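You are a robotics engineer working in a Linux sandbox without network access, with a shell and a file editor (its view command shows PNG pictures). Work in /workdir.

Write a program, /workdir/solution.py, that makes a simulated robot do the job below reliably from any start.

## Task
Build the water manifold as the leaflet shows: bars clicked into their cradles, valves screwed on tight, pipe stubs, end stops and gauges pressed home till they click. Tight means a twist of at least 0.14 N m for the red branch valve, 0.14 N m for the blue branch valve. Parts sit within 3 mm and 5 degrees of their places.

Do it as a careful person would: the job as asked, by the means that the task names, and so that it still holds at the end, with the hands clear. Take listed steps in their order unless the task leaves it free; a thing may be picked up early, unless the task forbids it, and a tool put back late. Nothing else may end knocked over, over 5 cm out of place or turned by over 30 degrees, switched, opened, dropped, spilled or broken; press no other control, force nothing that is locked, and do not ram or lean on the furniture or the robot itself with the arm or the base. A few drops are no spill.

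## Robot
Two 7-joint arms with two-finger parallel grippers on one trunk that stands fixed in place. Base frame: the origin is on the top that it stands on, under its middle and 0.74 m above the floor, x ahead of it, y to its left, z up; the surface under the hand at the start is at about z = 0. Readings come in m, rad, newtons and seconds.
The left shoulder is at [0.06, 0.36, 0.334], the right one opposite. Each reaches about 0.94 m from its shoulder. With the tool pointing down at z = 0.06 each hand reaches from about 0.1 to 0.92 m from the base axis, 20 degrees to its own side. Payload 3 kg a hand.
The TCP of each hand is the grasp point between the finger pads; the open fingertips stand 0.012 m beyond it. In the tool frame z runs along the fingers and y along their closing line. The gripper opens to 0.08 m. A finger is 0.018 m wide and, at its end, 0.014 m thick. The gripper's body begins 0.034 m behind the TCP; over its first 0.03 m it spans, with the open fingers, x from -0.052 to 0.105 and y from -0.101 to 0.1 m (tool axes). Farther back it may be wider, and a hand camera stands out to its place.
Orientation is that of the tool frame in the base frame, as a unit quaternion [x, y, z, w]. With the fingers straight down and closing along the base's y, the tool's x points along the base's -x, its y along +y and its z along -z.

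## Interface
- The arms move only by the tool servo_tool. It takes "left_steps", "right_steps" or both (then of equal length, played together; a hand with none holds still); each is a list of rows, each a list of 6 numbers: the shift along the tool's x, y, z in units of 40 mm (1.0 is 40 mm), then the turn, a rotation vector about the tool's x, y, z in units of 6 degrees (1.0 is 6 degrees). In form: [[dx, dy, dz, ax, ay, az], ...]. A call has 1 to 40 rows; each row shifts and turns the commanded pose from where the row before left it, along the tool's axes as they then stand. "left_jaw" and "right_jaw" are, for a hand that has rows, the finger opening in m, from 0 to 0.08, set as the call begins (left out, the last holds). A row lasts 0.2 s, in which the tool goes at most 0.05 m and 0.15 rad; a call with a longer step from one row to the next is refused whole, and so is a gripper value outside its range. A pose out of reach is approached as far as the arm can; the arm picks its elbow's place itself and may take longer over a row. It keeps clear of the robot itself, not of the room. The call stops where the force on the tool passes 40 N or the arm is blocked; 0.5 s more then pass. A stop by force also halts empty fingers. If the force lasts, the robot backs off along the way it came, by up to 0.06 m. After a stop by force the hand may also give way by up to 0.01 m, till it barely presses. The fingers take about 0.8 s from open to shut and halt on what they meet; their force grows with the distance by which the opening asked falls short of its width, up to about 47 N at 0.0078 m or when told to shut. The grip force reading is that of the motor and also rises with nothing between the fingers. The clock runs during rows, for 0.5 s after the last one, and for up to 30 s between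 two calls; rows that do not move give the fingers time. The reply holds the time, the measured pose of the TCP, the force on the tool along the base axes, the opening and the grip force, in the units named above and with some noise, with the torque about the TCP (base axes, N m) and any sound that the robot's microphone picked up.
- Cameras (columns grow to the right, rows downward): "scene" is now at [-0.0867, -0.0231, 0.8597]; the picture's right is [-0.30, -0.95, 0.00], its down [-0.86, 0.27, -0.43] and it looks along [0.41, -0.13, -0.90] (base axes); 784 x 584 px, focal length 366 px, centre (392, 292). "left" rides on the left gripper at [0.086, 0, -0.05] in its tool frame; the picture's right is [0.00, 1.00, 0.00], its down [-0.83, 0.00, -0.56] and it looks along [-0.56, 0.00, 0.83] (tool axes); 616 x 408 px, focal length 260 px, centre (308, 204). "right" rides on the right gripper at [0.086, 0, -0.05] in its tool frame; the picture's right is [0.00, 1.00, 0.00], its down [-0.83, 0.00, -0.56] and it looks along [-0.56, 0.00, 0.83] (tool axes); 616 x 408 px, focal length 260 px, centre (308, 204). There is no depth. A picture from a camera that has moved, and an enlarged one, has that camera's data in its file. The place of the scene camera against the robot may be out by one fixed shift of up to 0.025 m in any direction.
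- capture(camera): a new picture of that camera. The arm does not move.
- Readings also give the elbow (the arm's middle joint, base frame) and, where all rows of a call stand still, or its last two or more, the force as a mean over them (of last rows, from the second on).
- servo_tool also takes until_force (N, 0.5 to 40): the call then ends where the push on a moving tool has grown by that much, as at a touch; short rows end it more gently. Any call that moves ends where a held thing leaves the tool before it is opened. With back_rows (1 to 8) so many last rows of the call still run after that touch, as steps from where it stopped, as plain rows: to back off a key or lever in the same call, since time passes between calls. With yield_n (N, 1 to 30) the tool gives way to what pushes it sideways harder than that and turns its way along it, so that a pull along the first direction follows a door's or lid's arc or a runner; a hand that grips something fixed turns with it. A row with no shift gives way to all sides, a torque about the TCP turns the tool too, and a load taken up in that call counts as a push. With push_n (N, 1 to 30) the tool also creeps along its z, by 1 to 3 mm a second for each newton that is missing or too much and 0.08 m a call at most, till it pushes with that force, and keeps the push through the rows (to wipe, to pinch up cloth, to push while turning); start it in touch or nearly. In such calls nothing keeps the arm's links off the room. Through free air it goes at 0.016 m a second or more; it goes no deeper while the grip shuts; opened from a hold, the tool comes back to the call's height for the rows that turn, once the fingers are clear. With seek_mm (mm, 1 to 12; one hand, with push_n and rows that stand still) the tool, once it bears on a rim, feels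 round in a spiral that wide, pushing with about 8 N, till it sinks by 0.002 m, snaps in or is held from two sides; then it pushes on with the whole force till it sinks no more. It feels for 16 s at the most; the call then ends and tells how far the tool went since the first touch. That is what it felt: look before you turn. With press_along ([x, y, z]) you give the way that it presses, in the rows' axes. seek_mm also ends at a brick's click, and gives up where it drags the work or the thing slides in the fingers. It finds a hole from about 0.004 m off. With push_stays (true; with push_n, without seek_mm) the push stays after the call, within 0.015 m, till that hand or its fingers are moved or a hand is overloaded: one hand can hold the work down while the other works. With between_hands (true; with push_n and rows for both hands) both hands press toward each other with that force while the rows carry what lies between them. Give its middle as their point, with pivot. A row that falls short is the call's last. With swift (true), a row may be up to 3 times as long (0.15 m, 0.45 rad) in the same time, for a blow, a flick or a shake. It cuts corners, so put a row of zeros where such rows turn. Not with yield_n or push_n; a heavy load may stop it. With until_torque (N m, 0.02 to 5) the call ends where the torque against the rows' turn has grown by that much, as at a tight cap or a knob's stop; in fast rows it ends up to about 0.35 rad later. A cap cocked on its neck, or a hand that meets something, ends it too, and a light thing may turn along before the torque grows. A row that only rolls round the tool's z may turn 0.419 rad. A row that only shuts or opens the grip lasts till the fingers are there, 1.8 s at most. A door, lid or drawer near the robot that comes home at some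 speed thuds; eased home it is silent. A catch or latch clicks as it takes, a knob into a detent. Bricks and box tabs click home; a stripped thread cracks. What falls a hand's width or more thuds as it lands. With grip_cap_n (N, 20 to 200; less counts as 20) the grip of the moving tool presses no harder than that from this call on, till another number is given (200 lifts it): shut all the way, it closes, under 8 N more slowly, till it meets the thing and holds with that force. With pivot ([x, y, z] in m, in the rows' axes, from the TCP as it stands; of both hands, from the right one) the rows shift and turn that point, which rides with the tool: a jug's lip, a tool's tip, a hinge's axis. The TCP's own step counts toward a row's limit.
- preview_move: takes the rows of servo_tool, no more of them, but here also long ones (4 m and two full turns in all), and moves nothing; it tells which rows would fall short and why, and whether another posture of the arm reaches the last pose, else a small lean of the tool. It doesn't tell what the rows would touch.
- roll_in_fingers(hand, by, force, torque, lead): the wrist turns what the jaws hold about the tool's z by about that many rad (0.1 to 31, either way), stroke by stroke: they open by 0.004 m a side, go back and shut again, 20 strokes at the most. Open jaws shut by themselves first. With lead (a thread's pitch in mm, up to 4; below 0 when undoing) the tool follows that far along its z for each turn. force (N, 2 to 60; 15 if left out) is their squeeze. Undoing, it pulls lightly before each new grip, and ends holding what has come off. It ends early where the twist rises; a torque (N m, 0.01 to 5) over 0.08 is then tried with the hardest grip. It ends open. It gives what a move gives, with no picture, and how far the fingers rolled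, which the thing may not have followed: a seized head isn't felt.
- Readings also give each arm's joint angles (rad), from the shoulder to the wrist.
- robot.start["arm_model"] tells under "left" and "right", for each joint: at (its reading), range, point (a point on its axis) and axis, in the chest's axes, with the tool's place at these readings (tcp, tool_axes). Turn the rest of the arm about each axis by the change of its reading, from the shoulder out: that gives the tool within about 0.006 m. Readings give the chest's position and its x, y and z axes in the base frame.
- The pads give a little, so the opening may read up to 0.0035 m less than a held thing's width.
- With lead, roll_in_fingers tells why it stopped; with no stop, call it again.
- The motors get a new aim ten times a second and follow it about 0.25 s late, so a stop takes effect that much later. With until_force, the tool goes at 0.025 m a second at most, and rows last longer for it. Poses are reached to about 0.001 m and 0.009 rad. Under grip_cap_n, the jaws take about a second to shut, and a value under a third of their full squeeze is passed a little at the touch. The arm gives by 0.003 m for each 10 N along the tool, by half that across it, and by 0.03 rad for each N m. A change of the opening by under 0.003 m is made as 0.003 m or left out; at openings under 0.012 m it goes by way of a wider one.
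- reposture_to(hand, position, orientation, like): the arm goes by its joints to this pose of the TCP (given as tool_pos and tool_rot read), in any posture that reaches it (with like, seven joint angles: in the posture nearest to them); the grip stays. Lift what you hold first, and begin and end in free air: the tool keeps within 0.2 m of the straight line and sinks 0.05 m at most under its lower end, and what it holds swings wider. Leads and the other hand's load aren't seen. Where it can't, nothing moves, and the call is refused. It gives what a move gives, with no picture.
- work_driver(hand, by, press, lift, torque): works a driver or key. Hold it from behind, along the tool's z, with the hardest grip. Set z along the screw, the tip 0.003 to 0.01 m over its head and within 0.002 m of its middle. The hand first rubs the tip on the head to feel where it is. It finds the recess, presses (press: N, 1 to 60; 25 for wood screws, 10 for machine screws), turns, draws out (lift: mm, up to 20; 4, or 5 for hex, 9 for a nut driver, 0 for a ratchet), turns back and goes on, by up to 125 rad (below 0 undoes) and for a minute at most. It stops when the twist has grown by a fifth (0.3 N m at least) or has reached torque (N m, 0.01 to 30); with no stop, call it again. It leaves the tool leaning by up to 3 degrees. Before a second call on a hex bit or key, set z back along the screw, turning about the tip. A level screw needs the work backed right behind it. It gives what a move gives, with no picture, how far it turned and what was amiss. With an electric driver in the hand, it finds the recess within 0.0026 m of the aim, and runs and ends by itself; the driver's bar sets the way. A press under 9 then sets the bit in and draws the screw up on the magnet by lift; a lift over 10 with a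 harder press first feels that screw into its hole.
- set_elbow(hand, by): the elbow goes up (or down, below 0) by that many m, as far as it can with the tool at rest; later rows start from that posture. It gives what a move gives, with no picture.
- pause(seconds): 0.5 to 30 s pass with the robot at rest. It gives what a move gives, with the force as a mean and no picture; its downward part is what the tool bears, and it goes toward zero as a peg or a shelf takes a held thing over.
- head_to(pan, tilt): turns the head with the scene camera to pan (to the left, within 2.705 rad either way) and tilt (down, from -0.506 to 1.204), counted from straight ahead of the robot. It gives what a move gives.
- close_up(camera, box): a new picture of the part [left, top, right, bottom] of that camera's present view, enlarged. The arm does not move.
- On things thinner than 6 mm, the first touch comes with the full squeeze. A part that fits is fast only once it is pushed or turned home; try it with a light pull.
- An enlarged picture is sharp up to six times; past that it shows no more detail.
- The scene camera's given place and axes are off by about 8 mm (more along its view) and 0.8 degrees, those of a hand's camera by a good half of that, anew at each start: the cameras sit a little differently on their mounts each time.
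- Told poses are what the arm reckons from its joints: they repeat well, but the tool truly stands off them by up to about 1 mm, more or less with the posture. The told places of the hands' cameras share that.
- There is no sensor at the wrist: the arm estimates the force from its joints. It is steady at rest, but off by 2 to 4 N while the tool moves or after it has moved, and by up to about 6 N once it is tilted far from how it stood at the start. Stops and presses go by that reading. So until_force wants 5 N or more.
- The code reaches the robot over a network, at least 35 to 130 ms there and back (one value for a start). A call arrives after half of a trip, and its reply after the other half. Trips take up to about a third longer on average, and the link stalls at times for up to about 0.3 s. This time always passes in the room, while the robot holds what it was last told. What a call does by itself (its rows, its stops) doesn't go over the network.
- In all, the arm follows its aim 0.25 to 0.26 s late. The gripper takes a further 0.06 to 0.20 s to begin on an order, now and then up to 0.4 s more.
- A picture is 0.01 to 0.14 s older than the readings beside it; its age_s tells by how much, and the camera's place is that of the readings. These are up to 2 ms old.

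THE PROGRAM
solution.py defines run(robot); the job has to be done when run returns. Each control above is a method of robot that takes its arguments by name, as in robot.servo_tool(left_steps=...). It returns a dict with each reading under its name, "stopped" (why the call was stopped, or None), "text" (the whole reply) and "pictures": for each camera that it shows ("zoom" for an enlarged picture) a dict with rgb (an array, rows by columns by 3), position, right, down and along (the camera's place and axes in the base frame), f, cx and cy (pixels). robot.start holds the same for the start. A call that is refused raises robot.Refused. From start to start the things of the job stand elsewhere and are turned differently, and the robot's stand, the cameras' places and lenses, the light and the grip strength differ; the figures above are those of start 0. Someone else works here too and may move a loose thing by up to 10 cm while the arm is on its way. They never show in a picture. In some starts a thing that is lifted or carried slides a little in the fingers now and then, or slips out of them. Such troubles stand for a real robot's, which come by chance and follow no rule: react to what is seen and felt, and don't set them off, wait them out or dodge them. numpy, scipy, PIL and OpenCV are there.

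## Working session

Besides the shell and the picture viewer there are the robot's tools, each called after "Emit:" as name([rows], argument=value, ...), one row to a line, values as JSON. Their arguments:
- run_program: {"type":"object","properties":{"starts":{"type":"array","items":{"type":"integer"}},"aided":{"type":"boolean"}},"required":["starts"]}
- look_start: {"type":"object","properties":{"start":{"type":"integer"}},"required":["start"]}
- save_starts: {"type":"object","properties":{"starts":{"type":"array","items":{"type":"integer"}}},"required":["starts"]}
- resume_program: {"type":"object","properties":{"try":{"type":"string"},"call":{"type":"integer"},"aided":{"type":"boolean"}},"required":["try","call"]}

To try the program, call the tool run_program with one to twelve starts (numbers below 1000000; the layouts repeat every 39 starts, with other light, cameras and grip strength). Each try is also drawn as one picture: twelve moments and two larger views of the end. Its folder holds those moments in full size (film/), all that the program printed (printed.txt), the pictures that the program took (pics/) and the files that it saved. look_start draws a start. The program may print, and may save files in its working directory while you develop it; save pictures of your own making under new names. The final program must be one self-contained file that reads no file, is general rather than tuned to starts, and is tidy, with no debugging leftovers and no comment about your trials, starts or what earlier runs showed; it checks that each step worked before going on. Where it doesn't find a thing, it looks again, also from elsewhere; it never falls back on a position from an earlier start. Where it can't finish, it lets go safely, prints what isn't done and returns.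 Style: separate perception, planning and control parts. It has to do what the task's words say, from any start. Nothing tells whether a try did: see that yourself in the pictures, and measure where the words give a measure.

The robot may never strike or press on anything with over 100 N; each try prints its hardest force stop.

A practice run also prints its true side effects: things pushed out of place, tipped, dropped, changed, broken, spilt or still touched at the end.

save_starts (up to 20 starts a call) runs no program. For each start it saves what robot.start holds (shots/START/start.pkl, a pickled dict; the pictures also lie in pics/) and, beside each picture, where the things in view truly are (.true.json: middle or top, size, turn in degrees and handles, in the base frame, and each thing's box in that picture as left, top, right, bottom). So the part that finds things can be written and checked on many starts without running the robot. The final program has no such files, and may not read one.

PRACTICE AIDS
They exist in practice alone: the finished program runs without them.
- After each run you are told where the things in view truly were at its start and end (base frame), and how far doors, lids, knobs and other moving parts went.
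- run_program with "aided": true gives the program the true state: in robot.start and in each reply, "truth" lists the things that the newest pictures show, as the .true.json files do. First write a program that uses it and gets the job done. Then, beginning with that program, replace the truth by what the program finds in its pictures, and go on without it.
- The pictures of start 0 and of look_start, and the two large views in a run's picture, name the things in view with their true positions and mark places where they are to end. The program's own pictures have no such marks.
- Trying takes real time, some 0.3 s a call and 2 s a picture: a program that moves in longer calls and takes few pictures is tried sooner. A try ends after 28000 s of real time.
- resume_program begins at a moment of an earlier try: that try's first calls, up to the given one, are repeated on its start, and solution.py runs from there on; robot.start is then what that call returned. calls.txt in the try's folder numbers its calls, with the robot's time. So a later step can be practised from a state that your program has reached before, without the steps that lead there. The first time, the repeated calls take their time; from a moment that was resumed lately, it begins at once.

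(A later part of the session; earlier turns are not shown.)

```bash
cd /workdir && cat src/00_head.py src/10_solids.py src/12_parts.py
```

```text
"""Builds the water manifold of the leaflet with a two-armed robot."""
import functools
import itertools
from collections import Counter
from dataclasses import dataclass, replace

import cv2
import numpy as np
from scipy.spatial import ConvexHull, KDTree
from scipy.spatial.transform import Rotation

MM = 0.001
DEG = np.pi / 180
HANDS = ("left", "right")
EX, EY, EZ = np.eye(3)
ALL_ROUND = np.arange(24) * 15 * DEG


def other(hand):
    return HANDS[hand == "left"]


# ======================================================================================
# Geometry
# ======================================================================================

def without(things, thing):
    return [t for t in things if t is not thing]


def unit(v):
    v = np.asarray(v, float)
    return v / np.maximum(np.linalg.norm(v, axis=-1, keepdims=True), 1e-12)


def wrap(angle):
    return (angle + np.pi) % (2 * np.pi) - np.pi


def rot(axis, angle):
    """Rotation matrices about one unit axis, for one angle or an array of them."""
    k = np.array([[0, -axis[2], axis[1]], [axis[2], 0, -axis[0]], [-axis[1], axis[0], 0]])
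    a = np.asarray(angle, float)[..., None, None]
    return np.eye(3) + np.sin(a) * k + (1 - np.cos(a)) * (k @ k)


def frame(R=np.eye(3), p=(0, 0, 0)):
    """4 x 4 poses from rotations and positions."""
    R, p = np.asarray(R, float), np.asarray(p, float)
    T = np.zeros(np.broadcast_shapes(R.shape[:-2], p.shape[:-1]) + (4, 4))
    T[..., :3, :3], T[..., :3, 3], T[..., 3, 3] = R, p, 1
    return T


def shift(x=0.0, y=0.0, z=0.0):
    return frame(p=(x, y, z))


def spin(axis, angle, point=(0, 0, 0)):
    """Poses that turn about the line through a point."""
    R = rot(axis, angle)
    return frame(R, np.asarray(point, float) - R @ np.asarray(point, float))


def turn_onto(u, v):
    """The least turn that brings one direction onto another."""
    return spin(unit(np.cross(u, v)), np.arccos(np.clip(unit(u) @ unit(v), -1, 1)))


def twist(v):
    """The pose of a small step: three shifts and a rotation vector."""
    return frame(Rotation.from_rotvec(v[3:]).as_matrix(), v[:3])


def inverse(T):
    Rt = np.swapaxes(T[..., :3, :3], -1, -2)
    return frame(Rt, -(Rt @ T[..., :3, 3:])[..., 0])


def carry(T, points):
    """Points (n x 3, or a single one) moved by one pose or a stack of poses."""
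    points = np.asarray(points, float)
    if points.ndim == 1:
        return T[..., :3, :3] @ points + T[..., :3, 3]
    return points @ np.swapaxes(T[..., :3, :3], -1, -2) + T[..., None, :3, 3]


def rotvec(R):
    return Rotation.from_matrix(R).as_rotvec()


def gap(A, B):
    """Distance and angle between two poses."""
    return np.linalg.norm(A[:3, 3] - B[:3, 3]), np.linalg.norm(rotvec(A[:3, :3].T @ B[:3, :3]))


def between(A, B, n):
    """n poses on the straight way from A to B, the last being B."""
    s = np.arange(1, n + 1)[:, None] / n
    turn = Rotation.from_rotvec(s * rotvec(A[:3, :3].T @ B[:3, :3])).as_matrix()
    return frame(A[:3, :3] @ turn, A[:3, 3] + s * (B[:3, 3] - A[:3, 3]))


def within(points, area, margin=0.0):
    """Whether points lie over an area, given by two corners, and this far from its edge."""
    xy = np.asarray(points)[..., :2]
    return ((xy > np.add(area[0], margin)) & (xy < np.subtract(area[1], margin))).all(-1)


def heading(v):
    return np.arctan2(v[1], v[0])


def flat(angle):
    return np.array([np.cos(angle), np.sin(angle), 0.0])


def pointing_down(yaw):
    """Tool axes with the fingers straight down; the hand camera looks toward the yaw."""
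    return rot(EZ, yaw) @ np.diag([-1.0, 1.0, -1.0])


def raised(T, height):
    return shift(z=height) @ T


# ======================================================================================
# Shapes (built in mm, kept in m)
# ======================================================================================

BENCH, WOOD, BRASS, RED, BLUE, WHITE, GREY = range(7)
ANY = 7  # a surface whose colour tells nothing


class Solid:
    """A convex body of one colour."""

    def __init__(self, colour, corners):
        self.colour, self.corners = colour, np.asarray(corners, float) * MM
        hull = ConvexHull(self.corners)
        self.planes = np.unique(hull.equations.round(7) + 0.0, axis=0)
        self.faces = self.corners[hull.simplices]

    def surface(self, spacing):
        """Points all over the surface, those on the rims of the faces first."""
        rims, inside = [self.corners], []
        for face in self.faces:
            n = int(np.linalg.norm(face - np.roll(face, 1, 0), axis=1).max() / spacing) + 2
            i, j = np.triu_indices(n + 1)
            weights = np.c_[i, j - i, n - j] / n
            rims.append(weights[weights.min(1) == 0] @ face)
            inside.append(weights[weights.min(1) > 0] @ face)
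        return np.concatenate(rims + inside)


def box(colour, x, y, z, pose=np.eye(4)):
    return Solid(colour, carry(pose, list(itertools.product(x, y, z))))


def lathe(colour, profile, sides=24, pose=np.eye(4)):
    """A body of revolution about z from (radius, z) pairs."""
    a = np.arange(sides) * 2 * np.pi / sides
    rings = [np.stack([r * np.cos(a), r * np.sin(a), np.full(sides, z)], -1) for r, z in profile]
    return Solid(colour, carry(pose, np.concatenate(rings)))


def rod(colour, radius, z0, z1, sides=24, pose=np.eye(4)):
    return lathe(colour, [(radius, z0), (radius, z1)], sides, pose)


class Shape:
    """A set of solids that move together."""

    def __init__(self, solids, spacing=4 * MM):
        self.solids, self.spacing = solids, spacing
        self.colours = np.array([s.colour for s in solids])
        self.corners = np.concatenate([s.corners for s in solids])
        self.middle = (self.corners.min(0) + self.corners.max(0)) / 2
        self.radius = np.linalg.norm(self.corners - self.middle, axis=1).max()
        most = max(len(s.planes) for s in solids)
        self.planes = np.array([np.resize(s.planes, (most, 4)) for s in solids])

    def points(self):
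        """Evenly spread points of the surface."""
        points = np.concatenate([s.surface(self.spacing) for s in self.solids])
        return points[np.unique(np.floor(points / self.spacing), axis=0, return_index=True)[1]]

    def cores(self):
        """Points well inside the solids."""
        return np.concatenate([0.3 * s.corners[::1 + len(s.corners) // 12] + 0.7 * s.corners.mean(0) for s in self.solids])

    def distance(self, points):
        """How far points in the shape's frame lie outside it; near its edges this errs low."""
        heights = self.planes[..., :3] @ points.T + self.planes[..., 3:]
        return heights.max(1).min(0)

    def hit(self, origin, rays):
        """Distance along each unit ray to each solid, inf where it misses."""
        slope = self.planes[..., :3] @ rays.T
        height = (self.planes[..., :3] @ origin + self.planes[..., 3])[..., None]
        t = -height / np.where(np.abs(slope) < 1e-9, 1e-9, slope)
        enter = np.where(slope < -1e-9, t, -np.inf).max(1)
        leave = np.where(slope < -1e-9, np.inf, t).min(1)
        return np.where((enter < leave) & (enter > 0), enter, np.inf).T


# ======================================================================================
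# The things of the job
# ======================================================================================

ROWS = {RED: -47.3 * MM, BLUE: 47.3 * MM}  # the bars' places across the board
BOARD_TOP, CRADLE_FLOOR = 12 * MM, 20 * MM
STUD_PITCH = 80 * MM
BAR_TOP, STUD_TOP, VALVE_TOP = 28 * MM, 40 * MM, 58 * MM
RACK_HOLES, RACK_FLOOR, RACK_TOP = (-60 * MM, 0.0, 60 * MM), 5 * MM, 25 * MM
LENGTHS = {"short stub": 70 * MM, "long stub": 100 * MM}
PARTS = Counter({("end stop", BRASS): 4, ("gauge", WHITE): 2, **{
    (kind, colour): count for colour in ROWS for kind, count in
    (("bar", 1), ("valve", 3), ("short stub", 2), ("long stub", 1))}})
ROUND = ("short stub", "long stub", "end stop", "gauge")
ON_SIDE = spin(EY, np.pi / 2)  # lays a thing's z along x


def board_shape():
    solids = [box(WOOD, (-88.3, 88.3), (-150, 150), (0, 12))]
    for (colour, x), end in itertools.product(ROWS.items(), (1, -1)):
        at = shift(x / MM)
        solids += [box(colour, (-19, 19), (end * 90.8, end * 120.4), (12, 19.5), at),
                   box(colour, (-19, 19), (end * 116, end * 120.4), (19.5, 30.3), at)]
        solids += [box(colour, (side * 14.8, side * 19), (end * 90.8, end * 116), (19.5, 35), at) for side in (1, -1)]
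    return Shape(solids, 5 * MM)


def bar_shape(colour):
    ends = (-114, -50, -30, 30, 50, 114)
    section = [(side * y, 14 + up * z) for y, z in ((14, 11.5), (13.3, 13.3), (11.5, 14)) for side in (1, -1) for up in (1, -1)]
    solids = [Solid(colour if k % 2 else BRASS, [(x, y, z) for x in ends[k:k + 2] for y, z in section]) for k in range(5)]
    return Shape(solids + [rod(BRASS, 10.25, 28, 40, 16, shift(x)) for x in (-80, 0, 80)])


def valve_shape(colour):
    """The lever stands out along x."""
    return Shape([rod(BRASS, 16.17, 0, 14, 6), rod(BRASS, 12.9, 14, 39), rod(BRASS, 12, 39, 53.3),
                  rod(colour, 12.6, 53.3, 58), rod(BRASS, 9.6, 57, 58.1),
                  rod(ANY, 8, 57.5, 58.2, 12), rod(ANY, 10.5, -0.05, 1, 12),
                  rod(BRASS, 4.2, 12, 18, 8, shift(z=28) @ ON_SIDE),
                  Solid(colour, [(x, y * (5 - cut), 28 + z * (15.3 - cut)) for x, cut in
                                 ((18, 1.2), (19.3, 0), (22.9, 0), (24.2, 1.2)) for y in (1, -1) for z in (1, -1)])])


def leaflet_shape():
    """The card, which faces -x, and the room that its easel takes."""
    card = box(WHITE, (0, 1), (-214, 214), (0, 306), shift(z=2) @ spin(EY, 30 * DEG))
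    easel = Solid(ANY, [(x, y, z) for x, z in ((2, 0), (155, 265), (170, 0)) for y in (-212, 212)])
    return Shape([card, easel], 8 * MM)


def arm_foot_shape():
    """The fixed foot of an arm with the column above it, a little larger than it is."""
    plate = [(x, side * y, z) for x, y in ((78, 20), (60, 55), (10, 83), (-60, 100), (-160, 66))
             for side in (1, -1) for z in (0, 25)]
    hood = lathe(ANY, [(74, 0), (74, 60), (64, 145)], 16).corners / MM
    return Shape([Solid(ANY, np.r_[plate, hood, [(-130, 55, 115), (-130, -55, 115)]]), rod(ANY, 63, 145, 250, 16)], 7 * MM)


def mast_shape():
    """The post of the scene camera, with room for its head."""
    neck = Solid(ANY, [(x, y, z) for front, z in ((42, 70), (16, 220)) for x in (-170, front) for y in (-40, 40)])
    return Shape([rod(ANY, 54, 0, 70, 12), neck, box(ANY, (-170, 20), (-40, 40), (220, 700)),
                  box(ANY, (-200, 40), (-130, 130), (700, 960))], 12 * MM)


@functools.cache
def shape_of(kind, colour):
    if kind in LENGTHS:
        length = LENGTHS[kind] / MM
        return Shape([rod(colour, 8, 0, length), rod(ANY, 6, -0.02, 1, 12), rod(ANY, 6, length - 1, length + 0.02, 12)], 3 * MM)
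    return {"board": board_shape,
            "leaflet": leaflet_shape,
            "arm foot": arm_foot_shape,
            "mast": mast_shape,
            "clutter": lambda: Shape([box(ANY, (-60, 840), (-950, 950), (105, 110))], 25 * MM),
            "back of the bench": lambda: Shape([Solid(ANY, [(x, y, z) for y in (-620, 620) for x, z in
                                                            ((500, 110), (590, 275), (840, 275))])], 25 * MM),
            "bar": lambda: bar_shape(colour),
            "valve": lambda: valve_shape(colour),
            "rack": lambda: Shape([box(WOOD, (-85.3, 85.3), (-22.8, 22.8), (0, 24.5))]),
            "end stop": lambda: Shape([rod(ANY, 12.4, 0, 3.5), lathe(BRASS, [(12.3, 3.5), (12.4, 22.5), (10.2, 25)])]),
            "gauge": lambda: Shape([rod(ANY, 12.4, 0, 3.5), rod(BRASS, 12.2, 3.5, 25), rod(ANY, 20.9, 25, 39),
                                    rod(WHITE, 20.5, 39, 40)])}[kind]()


@dataclass
class Rest:
    """A way to rest on the bench, with the turns in which it is worth trying."""
    pose: np.ndarray
    yaws: np.ndarray


@functools.cache
def rest_poses(kind):
    def resting(turn, turns=2 * np.pi, step=15 * DEG):
        shape = shape_of(kind, RED)
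        x, y, _ = carry(turn, shape.middle)
        return Rest(shift(-x, -y, -carry(turn, shape.corners)[:, 2].min()) @ turn, np.arange(0, turns - 1e-6, step))
    upright, over = np.eye(4), spin(EX, np.pi)
    if kind == "bar":
        return [resting(upright, np.pi, 4 * DEG), resting(spin(EX, np.pi / 2), step=4 * DEG)]
    if kind == "valve":
        return [resting(upright, step=30 * DEG), resting(over, step=30 * DEG)] + [
            resting(ON_SIDE @ spin(EZ, roll * DEG)) for roll in (90, -90, 150, -150, 60, -60)]
    if kind in LENGTHS:
        return [resting(ON_SIDE, np.pi, 8 * DEG), resting(upright, DEG)]
    if kind in ("end stop", "gauge"):
        tilt = spin(EY, -19 * DEG if kind == "gauge" else 0)
        return [resting(upright, DEG), resting(over, DEG), resting(tilt @ ON_SIDE, step=20 * DEG)]
    return [resting(upright, np.pi, 5 * DEG) if kind == "rack" else resting(upright, step=6 * DEG)]


@dataclass(eq=False)
class Thing:
    """Something in the room, with its pose in the base frame."""
    kind: str
    colour: int
    pose: np.ndarray
    shape: Shape = None

    def __post_init__(self):
        self.shape = self.shape or shape_of(self.kind, self.colour)

    def __str__(self):
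        return {RED: "red ", BLUE: "blue "}.get(self.colour, "") + self.kind

    @property
    def middle(self):
        return carry(self.pose, self.shape.middle)

    @property
    def axis(self):
        return self.pose[:3, 2]

    @property
    def points(self):
        return carry(self.pose, self.shape.points)

    @property
    def racked(self):
        return self.kind in LENGTHS and self.axis[2] > 0.9 and self.pose[2, 3] > RACK_FLOOR / 2


@functools.cache
def hand_shape(opening_mm):
    """The gripper in the tool's frame: two fingers, body, box and camera."""
    solids = []
    for side in (1, -1):
        def finger(outline):
            return Solid(ANY, [(x * half, side * (opening_mm / 2 + y), z) for half, y, z in outline for x in (1, -1)])
        solids += [finger([(9, y, z) for y in (0, 14.3) for z in (-6, 12)]),
                   finger([(9.5, 4, -6), (9.5, 15.5, -2), (10.5, 26.5, -20), (10.5, 26.5, -34), (10.5, 9, -34)])]
    return Shape(solids + [box(ANY, (-21, 21), (-104, 104), (-112, -34)), box(ANY, (-53, -21), (-17, 17), (-82, -44)),
                           box(ANY, (21, 80), (-6, 6), (-100, -68)),
                           box(ANY, (-13, 13), (-15, 15), (-13, 13), shift(93, 0, -66) @ spin(EY, -34 * DEG))])
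```

```bash
cd /workdir && cat src/20_view.py src/24_fit.py
```

```text
# ======================================================================================
# Perception: pictures
# ======================================================================================

def soft(x):
    return np.clip(0.5 + x, 0, 1)


def chroma(rgb):
    """Log ratios of red and blue to green, and the smoothed picture."""
    smooth = cv2.GaussianBlur(rgb.astype(np.float32), (0, 0), 0.8)
    log = np.log(smooth + 6)
    return log[..., 0] - log[..., 1], log[..., 2] - log[..., 1], smooth


def colour_cast(pictures):
    """How much greener than usual a camera shows the bench top, which is the greenest of all it sees."""
    r, b = (np.concatenate([c.ravel() for c in channel]) for channel in zip(*(chroma(p["rgb"])[:2] for p in pictures)))
    green = (-r - 0.6 * b)[np.abs(b + 0.08) < 0.15]
    return float(np.median(green[green > np.percentile(green, 90) - 0.08])) - 0.155


def classify(rgb, cast):
    """The share of each colour class in each pixel; glare may be brass as well as wood."""
    r, b, smooth = chroma(rgb)
    r, b, level = r + 0.6 * cast, b + 0.66 * cast, smooth.mean(-1) + 6
    glare = soft((smooth[..., :2].min(-1) - 228) / 20)
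    share = np.zeros((7,) + r.shape, np.float32)
    rest = np.ones_like(r)
    for colour, evidence in ((RED, (r + 0.3 * b - 0.32) / 0.16), (BLUE, (b - 0.5 * r - 0.36) / 0.2),
                             (BRASS, (0.5 * r - b - 0.45 * np.maximum(r, 0) - 0.43) / 0.1),
                             (BENCH, (-r - 0.6 * b - 0.07 - 0.4 * glare) / 0.06), (WOOD, (r - b - 0.2) / 0.1)):
        share[colour] = rest * soft(evidence)
        rest = rest - share[colour]
    share[BRASS] += glare * share[WOOD]
    small = [cv2.resize(m, None, fx=0.125, fy=0.125, interpolation=cv2.INTER_AREA)
             for m in (share[BENCH] * level, share[BENCH])]
    lit, weight = (cv2.GaussianBlur(m, (0, 0), len(m) / 8) + 0.02 * m.mean() for m in small)
    bench = cv2.resize((lit + 0.01) / (weight + 1e-4), r.shape[::-1])
    share[WHITE] = rest * np.maximum(soft((level / bench - 1.2) / 0.4), glare)
    share[GREY] = rest - share[WHITE]
    return share


class View:
    """A picture, with the pose of its camera."""

    def __init__(self, picture, pose, cast=0.0):
        self.pose = pose
        self.f, self.centre = picture["f"], np.array([picture["cx"], picture["cy"]]) - 0.5
        self.rgb = picture["rgb"]
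        self.share = (255 * classify(self.rgb, cast)).clip(0, 255).round().astype(np.uint8)
        self.size = np.array(self.rgb.shape[1::-1])
        self.screen = np.full(self.rgb.shape[:2], np.inf, np.float32)

    @property
    def eye(self):
        return self.pose[:3, 3]

    def local(self, points):
        return (np.asarray(points) - self.eye) @ self.pose[:3, :3]

    def project(self, points):
        p = self.local(points)
        return p[..., :2] / np.maximum(p[..., 2:], 0.005) * self.f + self.centre

    def rays(self, pixels):
        xy = (np.asarray(pixels) - self.centre) / self.f
        return unit(np.concatenate([xy, np.ones_like(xy[..., :1])], -1) @ self.pose[:3, :3].T)

    def contains(self, pixels, border=0):
        return ((pixels >= border) & (pixels <= self.size - 1 - border)).all(-1)

    def mask_robot(self, fingers, balls):
        """Notes where the hand's own fingers and other parts of the robot hide the room."""
        self.screen[:] = np.inf
        depths = self.local(balls[:, :3])[:, 2]
        for k in np.argsort(-depths):
            if depths[k] > balls[k, 3] + 0.02:
                cv2.circle(self.screen, self.project(balls[k, :3]).astype(int).tolist(),
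                           int(balls[k, 3] * self.f / depths[k]), float(np.linalg.norm(balls[k, :3] - self.eye)), -1)
        for corners in fingers:
            ring = cv2.convexHull(self.project(corners).astype(np.int32))
            cv2.fillConvexPoly(self.screen, ring, 0.0)
            cv2.polylines(self.screen, [ring], True, 0.0, int(0.03 * self.f))

    def shows(self, points, border=0):
        """Whether points lie in the picture with nothing of the robot before them."""
        pixels = self.project(points)
        u, v = np.moveaxis(np.clip(pixels.round(), 0, self.size - 1).astype(int), -1, 0)
        return self.contains(pixels, border) & (self.screen[v, u] > np.linalg.norm(points - self.eye, axis=-1))

    def steep(self, points, least=0.4):
        """Whether the camera looks down on points steeply enough to tell where they lie."""
        return unit(self.eye - points)[..., 2] > least

    def true_to_colour(self, thing):
        """Whether a thing is seen from high enough for its colours to count; at a flat angle they fade."""
        return self.steep(thing.middle, 0.62)

    def sample(self, pixels):
        """Colour shares at an array (n x m x 2) of pixel places."""
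        where = np.ascontiguousarray(pixels, np.float32)
        return np.stack([cv2.remap(layer, where, None, cv2.INTER_LINEAR, borderMode=cv2.BORDER_REPLICATE)
                         for layer in self.share], -1) / np.float32(255)

    def trace(self, pixels, things):
        """What each pixel meets first: distance, index of the thing (-1: none), solid, colour."""
        rays = self.rays(pixels)
        depth = np.full(len(rays), np.inf)
        owner, solid = np.full((2, len(rays)), -1)
        colour = np.full(len(rays), BENCH)
        for k, thing in enumerate(things):
            to_middle = thing.middle - self.eye
            near = np.flatnonzero(to_middle @ to_middle - (rays @ to_middle) ** 2 < thing.shape.radius ** 2)
            if len(near):
                t = thing.shape.hit(carry(inverse(thing.pose), self.eye), rays[near] @ thing.pose[:3, :3])
                first = t.min(1) < depth[near]
                near, t = near[first], t[first]
                depth[near], owner[near], solid[near] = t.min(1), k, t.argmin(1)
                colour[near] = thing.shape.colours[solid[near]]
        return depth, owner, solid, colour


# ======================================================================================
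# Perception: fitting shapes to the colour edges of pictures
# ======================================================================================

FROM_AFAR = np.array([12, 8, 5, 3, 1.5, 0.8]) * MM  # how far off borders are sought, round by round


def outline(view, thing, others, count=260):
    """Visible colour borders of a thing: points, their normals in the picture, inner colours."""
    starts, ends, solids = [], [], []
    for k, solid in enumerate(thing.shape.solids):
        corners = carry(thing.pose, solid.corners)
        if solid.colour != ANY and view.local(corners)[:, 2].min() > 0.01:
            ring = corners[cv2.convexHull(view.project(corners).astype(np.float32), returnPoints=False)[:, 0]]
            starts.append(ring), ends.append(np.roll(ring, -1, 0)), solids.append(np.full(len(ring), k))
    if not starts:
        return np.zeros((0, 3)), np.zeros((0, 2)), np.zeros(0, int)
    starts, ends, solids = np.concatenate(starts), np.concatenate(ends), np.concatenate(solids)
    step = view.project(ends) - view.project(starts)
    length = np.linalg.norm(step, axis=1) + 1e-9
    total = np.cumsum(length)
    along = np.arange(1, total[-1], max(total[-1] / (2 * count), 2.0))
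    edge = np.searchsorted(total, along)
    points = ends[edge] - (ends - starts)[edge] * ((total[edge] - along) / length[edge])[:, None]
    normals = unit(step[edge, ::-1] * [1, -1])
    pixels = view.project(points)
    keep = view.shows(points, 4)
    points, normals, pixels, solids = points[keep], normals[keep], pixels[keep], solids[edge][keep]
    things = [thing] + [o for o in others if o is not thing]
    n = len(points)
    depth, owner, solid, colour = view.trace(
        np.concatenate([pixels - 0.7 * normals, pixels + 0.7 * normals, pixels + 3 * normals]), things)
    inner, outer, beyond = colour[:n], colour[n:2 * n], colour[2 * n:]
    covered = (owner[n:2 * n] > 0) & (depth[n:2 * n] < depth[:n] - 2 * MM)
    keep = (owner[:n] == 0) & (solid[:n] == solids) & (inner != outer) & (inner != beyond) & ~covered
    return points[keep], normals[keep], inner[keep]


def edge_offsets(view, points, normals, inner, reach):
    """How far along its normal each border really lies (pixels), and how clear it is (0..1)."""
    span = max(reach * view.f / np.median(view.local(points)[:, 2]), 3.0)
    steps = np.linspace(-1.25 * span, 1.25 * span, 2 * int(min(1.25 * span, 30) + 1) + 1)
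    profile = view.sample(view.project(points)[:, None] + steps[:, None] * normals[:, None])
    profile = np.take_along_axis(profile, inner[:, None, None], 2)[..., 0]
    fall = profile[:, :-1] - profile[:, 1:]
    places = (steps[:-1] + steps[1:]) / 2
    wide = cv2.boxFilter(fall, -1, (5, 1), normalize=False, borderType=cv2.BORDER_CONSTANT)
    best = (wide * (1 - 0.5 * (places / span) ** 2)).argmax(1)
    window = np.maximum(fall, 0) * (np.abs(np.arange(len(places)) - best[:, None]) <= 3) + 1e-9
    return (window * places).sum(1) / window.sum(1), wide[np.arange(len(best)), best].clip(0, 1)


def edge_terms(view, thing, others, reach):
    """Least-squares terms of a thing's borders: misfit (m), weight, and its slope in a base twist."""
    points, normals, inner = outline(view, thing, others)
    if len(points) < 6:
        return np.zeros(0), np.zeros(0), np.zeros((0, 6))
    offsets, clear = edge_offsets(view, points, normals, inner, reach)
    p = view.local(points)
    misfit = offsets * p[:, 2] / view.f
    across = np.c_[normals, -(normals * p[:, :2]).sum(1) / p[:, 2]] @ view.pose[:3, :3].T
    scale = max(0.35 * reach, 0.8 * np.median(p[:, 2]) / view.f)
    weight = soft((clear - 0.4) / 0.4) / (1 + (misfit / scale) ** 2) ** 2
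    return misfit, weight, np.c_[across, np.cross(points, across)]


def twist_basis(anchor):
    """Matrix that turns a twist in the anchor's frame into a twist in the base frame."""
    R, p = anchor[:3, :3], anchor[:3, 3]
    return np.block([[R, np.cross(p, R.T).T], [np.zeros((3, 3)), R]])


def fit(thing, views, others, anchor, spread, reaches=(6 * MM, 3 * MM, 1.5 * MM, 0.8 * MM)):
    """Moves a thing till its borders lie on those of the pictures; gives the share that does.

    `spread` tells how far it is expected to shift along and turn about the anchor's axes.
    """
    start, spread = thing.pose, np.r_[spread, 0.4 * MM]  # the last unknown lets all borders swell alike
    state, support = np.zeros(7), 0.0
    for reach in reaches:
        for _ in range(2):
            terms = [edge_terms(view, thing, others, reach) for view in views]
            misfit, weight, slope = (np.concatenate(t) for t in zip(*terms))
            if len(misfit) < 6:
                return 0.0
            basis = twist_basis(anchor @ frame(p=state[:3]))
            J = np.c_[slope @ basis, np.ones(len(misfit))] * spread
            w = weight / (0.25 * reach) ** 2 * min(1.0, 40 / len(misfit))
            scaled = np.divide(state, spread, out=np.zeros(7), where=spread > 0)
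            state += spread * np.linalg.solve(J.T @ (J * w[:, None]) + np.eye(7), J.T @ (w * (misfit - state[6])) - scaled)
            thing.pose = anchor @ twist(state[:6]) @ inverse(anchor) @ start
            support = float((weight > 0.03).mean())
    return support


def fit_on_bench(thing, views, others, reaches=(6 * MM, 3 * MM, 1.5 * MM)):
    """Fits a thing that can only slide and turn on a level surface."""
    round_ = thing.kind in ROUND and abs(thing.axis[2]) > 0.99
    spread = (0.01, 0.01, 0, 0, 0, 0 if round_ else 0.2)
    return fit(thing, views, others, frame(p=thing.middle), spread, reaches)


def fit_freely(thing, views, others):
    """Fits a thing that may lie anyhow to views from several sides."""
    return fit(thing, views, others, frame(p=thing.middle), (0.01, 0.01, 0.01, 0.3, 0.3, 0.3), FROM_AFAR)


def fit_in_hand(thing, tool, width, views, others):
    """Fits a held thing, which may have slid or turned between the pads; gives the share of borders found."""
    closing = tool[:3, 1]
    along = unit(np.cross(np.cross(closing, thing.axis if abs(thing.axis @ closing) < 0.7 else tool[:3, 2]), closing))
    anchor = frame(np.c_[np.cross(closing, along), closing, along], tool[:3, 3])
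    by_stud = thing.kind == "bar" and width < BAR_TOP - 4 * MM
    swivels = np.array([0, 17, -17] if by_stud or thing.kind == "valve" else [0]) * DEG
    droops = np.array([0, 20, -20, 40, -40, 58, -58] if by_stud else [0]) * DEG
    roll, start = 0.15 if swivels.any() else 0.01 * (thing.kind == "bar"), thing.pose
    best = fit(thing, views, others, anchor, (1 * MM, 0.5 * MM, 0.7 * MM, 0.002, 0.004, roll))
    for swivel, droop in itertools.product(swivels, droops):
        slipped = Thing(thing.kind, thing.colour, spin(closing, droop, tool[:3, 3]) @ spin(along, swivel, tool[:3, 3]) @ start)
        support = fit(slipped, views, others, anchor, (4 * MM, 1 * MM, 5 * MM, 0.01, 0.15, roll), FROM_AFAR)
        if support > best + 0.05:
            thing.pose, best = slipped.pose, support
    return best


# Borders of light and dark at a finger's pad (mm, y from its face): two ends, a count, and the way to the dark side.
PAD_BORDERS = [((8.75, 9.45, -4.5), (8.75, 9.35, 9), 16, -EY), ((8.75, 1.5, 10.55), (8.75, 8.5, 10.55), 6, -EZ),
               ((8.75, 10.5, 10.55), (8.75, 13, 10.55), 3, EZ), ((-8.75, 1.5, -5.95), (-8.75, 7.5, -5.95), 6, EZ)]


def fit_to_fingers(pictures, opening, on_tool):
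    """Shifts a hand camera's pose on the tool till the fingers' pads lie where its pictures show them."""
    grey = np.mean([picture["rgb"].mean(-1) for picture in pictures], axis=0, dtype=np.float32)
    level, view = np.sqrt(cv2.GaussianBlur(grey, (0, 0), 0.8)), View(pictures[0], on_tool)
    borders = [(side * (point * MM + opening / 2 * EY), side * dark) for a, b, count, dark in PAD_BORDERS
               for point in np.linspace(a, b, count) for side in np.array([(1, 1, 1), (1, -1, 1)])]
    points, darker = np.swapaxes(borders, 0, 1)
    best = np.zeros(3)
    for step, count in ((1 * MM, 15), (0.3 * MM, 5), (0.08 * MM, 5)):
        tries = best + step * np.array(list(itertools.product(range(-count, count + 1), repeat=3)))
        light, dark = (cv2.remap(level, view.project(points + side * max(step, 0.25 * MM) * darker - tries[:, None])
                                 .astype(np.float32), None, cv2.INTER_LINEAR) for side in (-1, 1))
        best = tries[(light - dark).sum(1).argmax()]
    return shift(*best) @ on_tool


def fit_to_board(views, board, on_tool):
    """Turns a hand camera's pose about the TCP till its views agree on the board, which is fitted too."""
    spread = np.array([0.01, 0.01, 0.01, 0.02, 0.02, 0.05, 0.4 * MM])  # the camera's turn, the board's move, a swell
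    tools, start, state = [view.pose @ inverse(on_tool) for view in views], board.pose, np.zeros(7)
    for reach in np.repeat((12 * MM, 6 * MM, 3 * MM, 1.5 * MM), 3):
        H, g = np.eye(7), -state / spread
        for view, tool in zip(views, tools):
            view.pose = tool @ twist(np.r_[0, 0, 0, state[:3]]) @ on_tool
            misfit, weight, slope = edge_terms(view, board, [], reach)
            J = np.c_[-slope @ twist_basis(tool)[:, 3:], slope @ twist_basis(board.pose)[:, [0, 1, 5]], np.ones(len(slope))]
            w = weight / (0.25 * reach) ** 2 * 40 / max(len(misfit), 40)
            H, g = H + (J * spread).T @ (J * spread * w[:, None]), g + (J * spread).T @ (w * (misfit - state[6]))
        state = state + spread * np.linalg.solve(H, g)
        board.pose = start @ twist(np.r_[state[3:5], 0, 0, 0, state[5]])
    return twist(np.r_[0, 0, 0, state[:3]]) @ on_tool


# How well a seen colour (column) bears out an expected one (row).
LIKENESS = np.array([[1, -1, -1, -1, -1, -1, 0],
                     [-1, 1, 0, 0, 0, 0, 0],
                     [-1, 0, 1, -0.7, -1, -0.3, -0.2],
                     [-1, 0, -0.7, 1, -1, -0.5, -0.3],
                     [-1, -1, -1, -1, 1, -0.5, -0.3],
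                     [-1, -1, -1, -1, -1, 1, 0.2],
                     [0, 0, 0, 0, 0, 0, 0],
                     [0, 0, 0, 0, 0, 0, 0]], np.float32)
TELLING = np.array([0, 1, 1, 2.5, 2.5, 1, 0, 0], np.float32)  # the weight of each colour


def agreement(thing, views, others):
    """How well the pictures bear a thing out (-1..1), and how much of it they show (m2, share).

    Where another thing of the same colour stands behind it, a picture tells nothing.
    """
    others, points = without(others, thing), thing.points[::5]
    score = area = shown = 0.0
    for view in views:
        pixels = view.project(np.r_[points, carry(thing.pose, thing.shape.corners)])
        in_frame = (view.contains(pixels[:len(points)]) & (view.local(points)[:, 2] > 0.01)).mean()
        if in_frame < 0.05:
            continue
        low, high = np.maximum(pixels.min(0), 0), np.minimum(pixels.max(0), view.size - 1)
        step = np.sqrt(np.prod(high - low) / 900)
        grid = np.stack(np.meshgrid(*(np.arange(a, b, step) for a, b in zip(low, high))), -1).reshape(-1, 2)
        depth, _, _, colour = view.trace(grid, [thing])
        on = TELLING[colour] > 0
        grid, depth, colour = grid[on], depth[on], colour[on]
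        other_depth, _, _, other_colour = view.trace(grid, others)
        seen = view.shows(view.eye + view.rays(grid) * depth[:, None]) & (depth < other_depth)
        telling = seen & (colour != other_colour)
        if telling.any():
            weight = (TELLING[colour] * (step * depth / view.f) ** 2)[telling]
            likeness = (view.sample(grid[None, telling])[0] * LIKENESS[colour[telling]]).sum(1).clip(-1, 1)
            score, area, shown = score + weight @ likeness, area + weight.sum(), max(shown, in_frame * seen.mean())
    return score / max(area, 1e-9), area, shown
```

```bash
cd /workdir && cat src/26_find.py; cat dev/t_es2.py
```

```text
# ======================================================================================
# Perception: finding things
# ======================================================================================

# By how much a new guess must outdo what was seen before; only its small studs tell which way up a bar is.
TRUST = {"bar": 1.02, "end stop": 1.4}


class Sheet:
    """A view laid flat on a level just above the bench, for matching stencils of the parts."""
    CELL, LEVEL, PAD = 2 * MM, 0.02, 130

    def __init__(self, view, area, known, see_through=False):
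        self.eye, self.origin = view.eye, np.asarray(area[0]) - self.PAD * self.CELL
        x, y = np.meshgrid(*(np.arange(a, b, self.CELL) for a, b in zip(*area)))
        points = np.stack([x, y, np.full_like(x, self.LEVEL)], -1)
        share = view.sample(view.project(points)) * (view.shows(points) & view.steep(points))[..., None]
        self.share = np.pad(share, ((self.PAD, self.PAD), (self.PAD, self.PAD), (0, 0)))
        for thing in known:
            self.blank(thing, see_through and thing.kind != "leaflet")

    def cells(self, points):
        """Where points appear on the sheet."""
        ray = points - self.eye
        on_level = self.eye + ray * (self.LEVEL - self.eye[2]) / np.minimum(ray[..., 2:], -0.01)
        return (on_level[..., :2] - self.origin) / self.CELL

    def blank(self, thing, own_colours=False):
        """Wipes a thing off the sheet, or only the colours that it may show itself."""
        shown = {WOOD: [], BRASS: [BRASS, WHITE], RED: [RED, BRASS], BLUE: [BLUE, WHITE]} if own_colours else {}
        for solid in thing.shape.solids:
            ring = cv2.convexHull(self.cells(carry(thing.pose, solid.corners)).round().astype(np.int32))
            mask = np.zeros(self.share.shape[:2], np.uint8)
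            cv2.fillConvexPoly(mask, ring, 1)
            cv2.polylines(mask, [ring], True, 1, 2)
            self.share[mask > 0] *= ~np.isin(range(7), shown.get(solid.colour, range(7)))

    def stencil(self, shape, pose, colours):
        """Weights for each colour, with a rim that should not show it, and the corner cell."""
        corners = [carry(pose, s.corners) for s in shape.solids]
        cells = [self.cells(c) for c in corners]
        low = np.concatenate(cells).min(0).astype(int) - 4
        size = np.concatenate(cells).max(0).astype(int) + 5 - low
        label = np.zeros(size[::-1] * 2, np.uint8)
        for k in np.argsort([-np.linalg.norm(c.mean(0) - self.eye) for c in corners]):
            ring = cv2.convexHull((cells[k] - low + 0.25).astype(np.float32) * 2)
            cv2.fillConvexPoly(label, (ring * 16).astype(np.int32), int(shape.colours[k]), shift=4)
        rim = cv2.dilate(label, np.ones((11, 11))).astype(bool) & ~cv2.dilate(label, np.ones((3, 3))).astype(bool)
        weights = np.stack([TELLING[c] * (label == c) - 0.6 / len(colours) * rim for c in colours], -1)
        return cv2.resize(weights.astype(np.float32), size.tolist(), interpolation=cv2.INTER_AREA), low

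    def matches(self, kind, colour, rests, low, high):
        """For each way of resting, the best place with the middle between two cells: (gain, thing, rest)."""
        shape = shape_of(kind, colour)
        colours = [c for c in set(shape.colours) if TELLING[c] > 0]
        middle = (low + high) // 2
        place = self.origin + middle * self.CELL
        x0, y0 = np.maximum(low - self.PAD, 0)
        evidence = (self.share[y0:high[1] + self.PAD, x0:high[0] + self.PAD] @ LIKENESS[colours].T).clip(-1, 1)
        found = []
        for rest in rests:
            best = (0.0, None, rest)
            for yaw in rest.yaws:
                pose = shift(*place) @ spin(EZ, yaw) @ rest.pose
                weights, corner = self.stencil(shape, pose, colours)
                x, y = corner + low - middle - (x0, y0)
                width, height = weights.shape[1::-1] + high - low
                window = evidence[max(y, 0):y + height, max(x, 0):x + width]
                if window.shape[:2] == (height, width):
                    _, score, _, at = cv2.minMaxLoc(cv2.matchTemplate(window, weights, cv2.TM_CCORR))
                    gain = score - 0.35 * np.abs(weights).sum()
                    if gain > best[0]:
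                        best = (gain, Thing(kind, colour, shift(*(at + low - middle) * self.CELL) @ pose), rest)
            if best[1]:
                found.append(best)
        return found

    def blobs(self, colours):
        """Patches of these colours: first cell, last cell, and the area of each colour (m2)."""
        mask = (self.share[..., colours].sum(-1) > 0.5).astype(np.uint8)
        mask = cv2.morphologyEx(mask, cv2.MORPH_CLOSE, np.ones((3, 3)))
        count, labels, stats, _ = cv2.connectedComponentsWithStats(cv2.morphologyEx(mask, cv2.MORPH_OPEN, np.ones((3, 3))))
        for k in range(1, count):
            x, y, w, h, cells = stats[k]
            if cells >= 40:
                inside = cv2.dilate((labels[y - 3:y + h + 3, x - 3:x + w + 3] == k).astype(np.uint8), np.ones((7, 7)))
                areas = self.share[y - 3:y + h + 3, x - 3:x + w + 3][inside > 0].sum(0) * self.CELL ** 2
                yield np.array([x, y]), np.array([x + w, y + h]), areas

    def guesses(self, kinds):
        """Explains the sheet's coloured patches by things of these kinds: lists of rivals, the best first."""
        colours = list({c for kind in kinds for c in shape_of(*kind).colours if TELLING[c] > 0})
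        found, tried = [], set()
        for _ in range(5):
            for low, high, areas in [b for b in self.blobs(colours) if (*b[0], *b[1]) not in tried]:
                matches = sorted((m for kind, colour in kinds if could_be(kind, colour, areas)
                                  for m in self.matches(kind, colour, rest_poses(kind), low, high)), key=lambda m: -m[0])
                if not matches:
                    tried.add((*low, *high))
                    continue
                rivals = []
                for gain, thing, rest in matches[:4]:
                    if (high - low).max() * self.CELL > 2 * thing.shape.radius + 0.04:
                        cell = ((thing.middle[:2] - self.origin) / self.CELL).astype(int)
                        closer = self.matches(thing.kind, thing.colour, [rest], cell - 8, cell + 8)
                        thing = closer[0][1] if closer else thing
                    rivals += [thing] * int(gain > 0.55 * matches[0][0])
                found.append(rivals)
                self.blank(rivals[0])
        return found


def could_be(kind, colour, areas):
    """Whether a patch holds enough of the colours that a kind of thing must show (mm2)."""
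    needs = {"board": {WOOD: 15000}, "rack": {WOOD: 2000}, "bar": {BRASS: 2000, colour: 300},
             "valve": {BRASS: 250, colour: 50}, "end stop": {BRASS: 200}, "gauge": {}}.get(kind, {colour: 400})
    if kind == "gauge" and areas[WHITE] < 300 * MM ** 2:
        needs = {BRASS: 200}
    return all(areas[c] > a * MM ** 2 for c, a in needs.items())


def overlap(a, b):
    """Whether two things would take up the same room; a stub may stand in a rack."""
    if np.linalg.norm(a.middle - b.middle) > a.shape.radius + b.shape.radius:
        return False
    if "rack" in (a.kind, b.kind) and (a.racked or b.racked):
        return False
    points = np.r_[a.shape.points, a.shape.cores]
    return b.shape.distance(carry(inverse(b.pose) @ a.pose, points)).min() < -4.5 * MM


def merit(thing, views, others, least):
    """How much of the pictures a thing explains; 0 unless one of them bears it out this well."""
    ratings = [agreement(thing, [view], others) for view in views]
    if max(score * (shown > 0.3) for score, _, shown in ratings) < least:
        return 0.0
    if min(score * (shown > 0.7) for score, _, shown in ratings) < -0.5:
        return 0.0
    odd = thing.axis[2] < -0.5 or (thing.kind in ROUND and thing.axis[2] < 0.9)
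    rolled = thing.kind == "valve" and abs(thing.pose[2, 0]) > 0.3
    gains = [(score - 0.2) * size / ((view.eye - thing.middle) ** 2).sum() for view, (score, size, _) in zip(views, ratings)]
    return (0.8 if odd else 0.9 if rolled else 1.0) * sum(gains)


def choose(rated, known):
    """The best of some rated things that have room beside each other and the known ones."""
    found = []
    for gain, thing in sorted(rated, key=lambda r: -r[0]):
        if gain > 0 and not any(overlap(thing, o) for o in known + found):
            found.append(thing)
    return found


def end_stop_pose(stop, views, others):
    """How an end stop rests. Its outline is much the same every way, but there's a dark ring at its open end."""
    def gain(pose, trust):
        rival = Thing(stop.kind, stop.colour, pose)
        fit_on_bench(rival, views, others, (3 * MM, 1.5 * MM))
        score, size, _ = agreement(rival, views, others)
        brass, ring_size, _ = agreement(Thing(stop.kind, BRASS, rival.pose, ring), views, others)
        return trust * (score * size - 3 * brass * ring_size), rival.pose
    ring = Shape([rod(BRASS, 12.5, 1.8, 4.2), rod(ANY, 12.3, 0, 25)])
    views, others = sorted(views, key=lambda view: np.linalg.norm(view.eye - stop.middle))[:2], without(others, stop)
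    on_spot = shift(*stop.middle[:2], stop.points[:, 2].min())
    rated = [gain(on_spot @ spin(EZ, yaw) @ rest.pose, 1.0) for rest in rest_poses(stop.kind) for yaw in rest.yaws]
    return max([gain(stop.pose, 1.05)] + rated, key=lambda r: r[0])[1]


def discover(views, kinds, known, area, former=()):
    """The things of some kinds (with their colours) beside the known ones; former ones may stay."""
    rated = []
    for thing in former:
        fit_on_bench(thing, views, known + list(former))
        rated.append((TRUST.get(thing.kind, 1.08) * merit(thing, views, known + list(former), 0.25), thing))
    for view in views:
        guesses = Sheet(view, area, known).guesses(kinds)
        for thing in itertools.chain(*guesses):
            others = known + [rivals[0] for rivals in guesses if not overlap(rivals[0], thing)]
            support = fit_on_bench(thing, [view], others)
            if support > (0.5 if thing.kind == "gauge" else 0.25) and within(thing.middle, area, 0.01):
                rated.append((merit(thing, views, others, 0.55), thing))
    found = choose(rated, known)
    found = [t for k, t in enumerate(found) if t in former or merit(t, views, known + found[:k], 0.4) > 0]
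    for stop in [t for t in found if t.kind == "end stop"]:
        stop.pose = end_stop_pose(stop, views, known + found)
    return found


def find_board(view, known):
    """The board in a view, told from other wood by its cradles; None if it isn't there."""
    for board in discover([view], [("board", WOOD)], known, ((0.05, -0.6), (0.6, 0.6))):
        score, _, shown = agreement(Thing("board", WOOD, board.pose, Shape(board.shape.solids[1:])), [view], known)
        if score > 0.5 and shown > 0.45:
            return board
    return None


def find_stray(kind, colour, views, known, area):
    """A part that has fallen onto other things, and may lie at any height and slope; None if there is none."""
    def fitness(thing):
        score, size, _ = agreement(thing, views, known)
        return (score - 0.2) * size
    starts, rated = [], []
    for view in views:
        for guess in itertools.chain(*Sheet(view, area, known, see_through=True).guesses([(kind, colour)])):
            ray = (view.eye - guess.middle) / (view.eye - guess.middle)[2]
            raised_guesses = [Thing(kind, colour, shift(*height * ray) @ guess.pose) for height in np.arange(0, 0.1, 0.012)]
            starts.append(max(((fitness(t), t) for t in raised_guesses), key=lambda r: r[0]))
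    for _, start in sorted(starts, key=lambda r: -r[0])[:6]:
        across = unit(np.cross(start.pose[:3, 0] if kind == "bar" else start.axis, EZ) + 1e-6 * EX)
        for slope in np.array([0, 1, -1]) * (10 if kind == "bar" else 35) * DEG:
            thing = Thing(kind, colour, spin(across, slope, start.middle) @ start.pose)
            support = fit_freely(thing, views, known)
            if support > 0.3 and thing.points[:, 2].min() > -4 * MM:
                rated.append((support * merit(thing, views, known, 0.5), thing))
    return next(iter(choose(rated, known)), None)


def at_rest(kind, pose, floor):
    """The pose in which a thing comes to rest on a level floor, let go just above it."""
    def tilt(rest):
        up = rest.pose[2, :3]
        return np.arccos(np.clip(up @ pose[2, :3], -1, 1)) if kind not in ROUND else abs(np.arccos(up[2]) - np.arccos(pose[2, 2].clip(-1, 1)))
    shape, rest = shape_of(kind, RED), min(rest_poses(kind), key=tilt)
    middle = carry(pose, shape.middle)
    along = np.argmin(np.abs(rest.pose[2, :3])) if abs(rest.pose[2, 2]) > 0.9 else 2
    yaw = heading(pose[:3, along]) - heading(rest.pose[:3, along])
    return shift(*middle[:2], floor) @ spin(EZ, yaw) @ rest.pose


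def stubs_in(rack, views, known, former):
    """The stubs in a rack's holes, new ones taken for short; former ones stay unless the pictures deny them."""
    views, found = [view for view in views if view.true_to_colour(rack)], []
    for x in RACK_HOLES:
        rivals = {colour: Thing("short stub", colour, rack.pose @ shift(x, 0, RACK_FLOOR)) for colour in ROWS}
        same = next((stub for stub in former if overlap(stub, rivals[RED])), None)
        others = known + without(former, same)
        score, _, shown = agreement(rivals[same.colour], views, others) if same else (-1, 0, 1)
        if score > -0.3 or shown < 0.4:
            same.pose = rivals[RED].pose
            found.append(same)
        elif views:
            found += choose([(merit(stub, views, others, 0.5), stub) for stub in rivals.values()], known)
    return found


def told_by_length(stubs, colour, views, known):
    """The racked stubs of one colour, the long one being that whose upper end the pictures bear out best."""
    def gain(stub):
        usable = [view for view in views if view.true_to_colour(stub)]
        score, size, _ = agreement(Thing("long stub", colour, stub.pose, upper_end), usable, known + short)
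        return (score - 0.5) * size + 150 * MM ** 2 * (stub.kind == "long stub")
    upper_end = Shape([rod(colour, 8, *np.array(list(LENGTHS.values())) / MM)], 3 * MM)
    short = [Thing("short stub", stub.colour, stub.pose) for stub in stubs]
    stubs = [stub for stub in stubs if stub.colour == colour]
    left, tallest = PARTS - Counter((t.kind, t.colour) for t in known), max(stubs, key=gain, default=None)
    has_long = stubs and left["long stub", colour] and (gain(tallest) > 0 or len(stubs) > left["short stub", colour])
    kinds = ["long stub" if has_long and stub is tallest else "short stub" for stub in stubs]
    return [stub if stub.kind == kind else Thing(kind, colour, stub.pose) for stub, kind in zip(stubs, kinds)]


def find_leaflet(views, board):
    """The leaflet behind the board: the pose in which its card's rim parts pale from coloured."""
    corners = shape_of("leaflet", WHITE).solids[0].corners[[0, 2, 3, 1]]
    share = np.linspace(0.02, 0.98, 16)[:, None, None]
    rim = corners + share * (np.roll(corners, -1, 0) - corners)
    inward = unit(np.roll(corners, -2, 0) - np.roll(corners, -1, 0))
    best = np.array([board.pose[0, 3] + 0.24, board.pose[1, 3], 0.0])
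    for step, counts in ((0.016, (9, 13, 8)), (0.006, (3, 3, 3)), (0.003, (3, 3, 3))):
        tries = best + step * np.array(list(itertools.product(*(range(-n, n + 1) for n in counts)))) * (1, 1, 3)
        poses = frame(rot(EZ, tries[:, 2]), tries * (1, 1, 0))
        inner, outer = (carry(poses, (rim + side * step * inward).reshape(-1, 3)) for side in (1, -1))
        score = np.zeros(len(tries))
        for view in views:
            pale = [view.sample(view.project(p)) @ np.array([0, 0, 0, 0, 0, 1, 0.7]) for p in (inner, outer)]
            score += ((pale[0] - pale[1]) * (view.shows(inner) & view.shows(outer))).sum(1)
        best = tries[score.argmax()]
    return Thing("leaflet", WHITE, poses[score.argmax()]) if score.max() > 8 else None
from common import *
ims=[];t0=time.time();N=0
for d in sys.argv[1:]:
  for tag,n,specs,things,extra in dumps(d):
    if tag!='update' or not specs or not extra: continue
    T=[Thing(*t) for t in things];p=extra[0]
    S=[t for t in T if t.kind=='end stop' and t.middle[2]<.03 and np.linalg.norm(t.middle[:2]-p[:2])<.11]
    if not S: continue
    views=[view_of(d,s) for s in specs]
    for s in S:
        us=[v for v in views if v.true_to_colour(s)]
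        if agreement(s,us,T)[2]<.4: continue
        fit_on_bench(s,views,T)
        if merit(s,views,T,.25)<=0: continue
        a=s.axis.copy();t1=time.time();s.pose=end_stop_pose(s,views,T);N+=1
        if s.axis[2]<.9 or a[2]<.9:
            print(d[-2:],n,s.middle,a,s.axis,'%.1fs'%(time.time()-t1));v=min(views,key=lambda v:np.linalg.norm(v.eye-s.middle))
            ims.append(lab(crop(v,wire(v,[s],col=(0,255,0)),s.middle,.028,130),'%s %d'%(d[-2:],n)))
print(N,time.time()-t0)
if ims: cv2.imwrite('v/a.png',mont(ims[:60],12))
```

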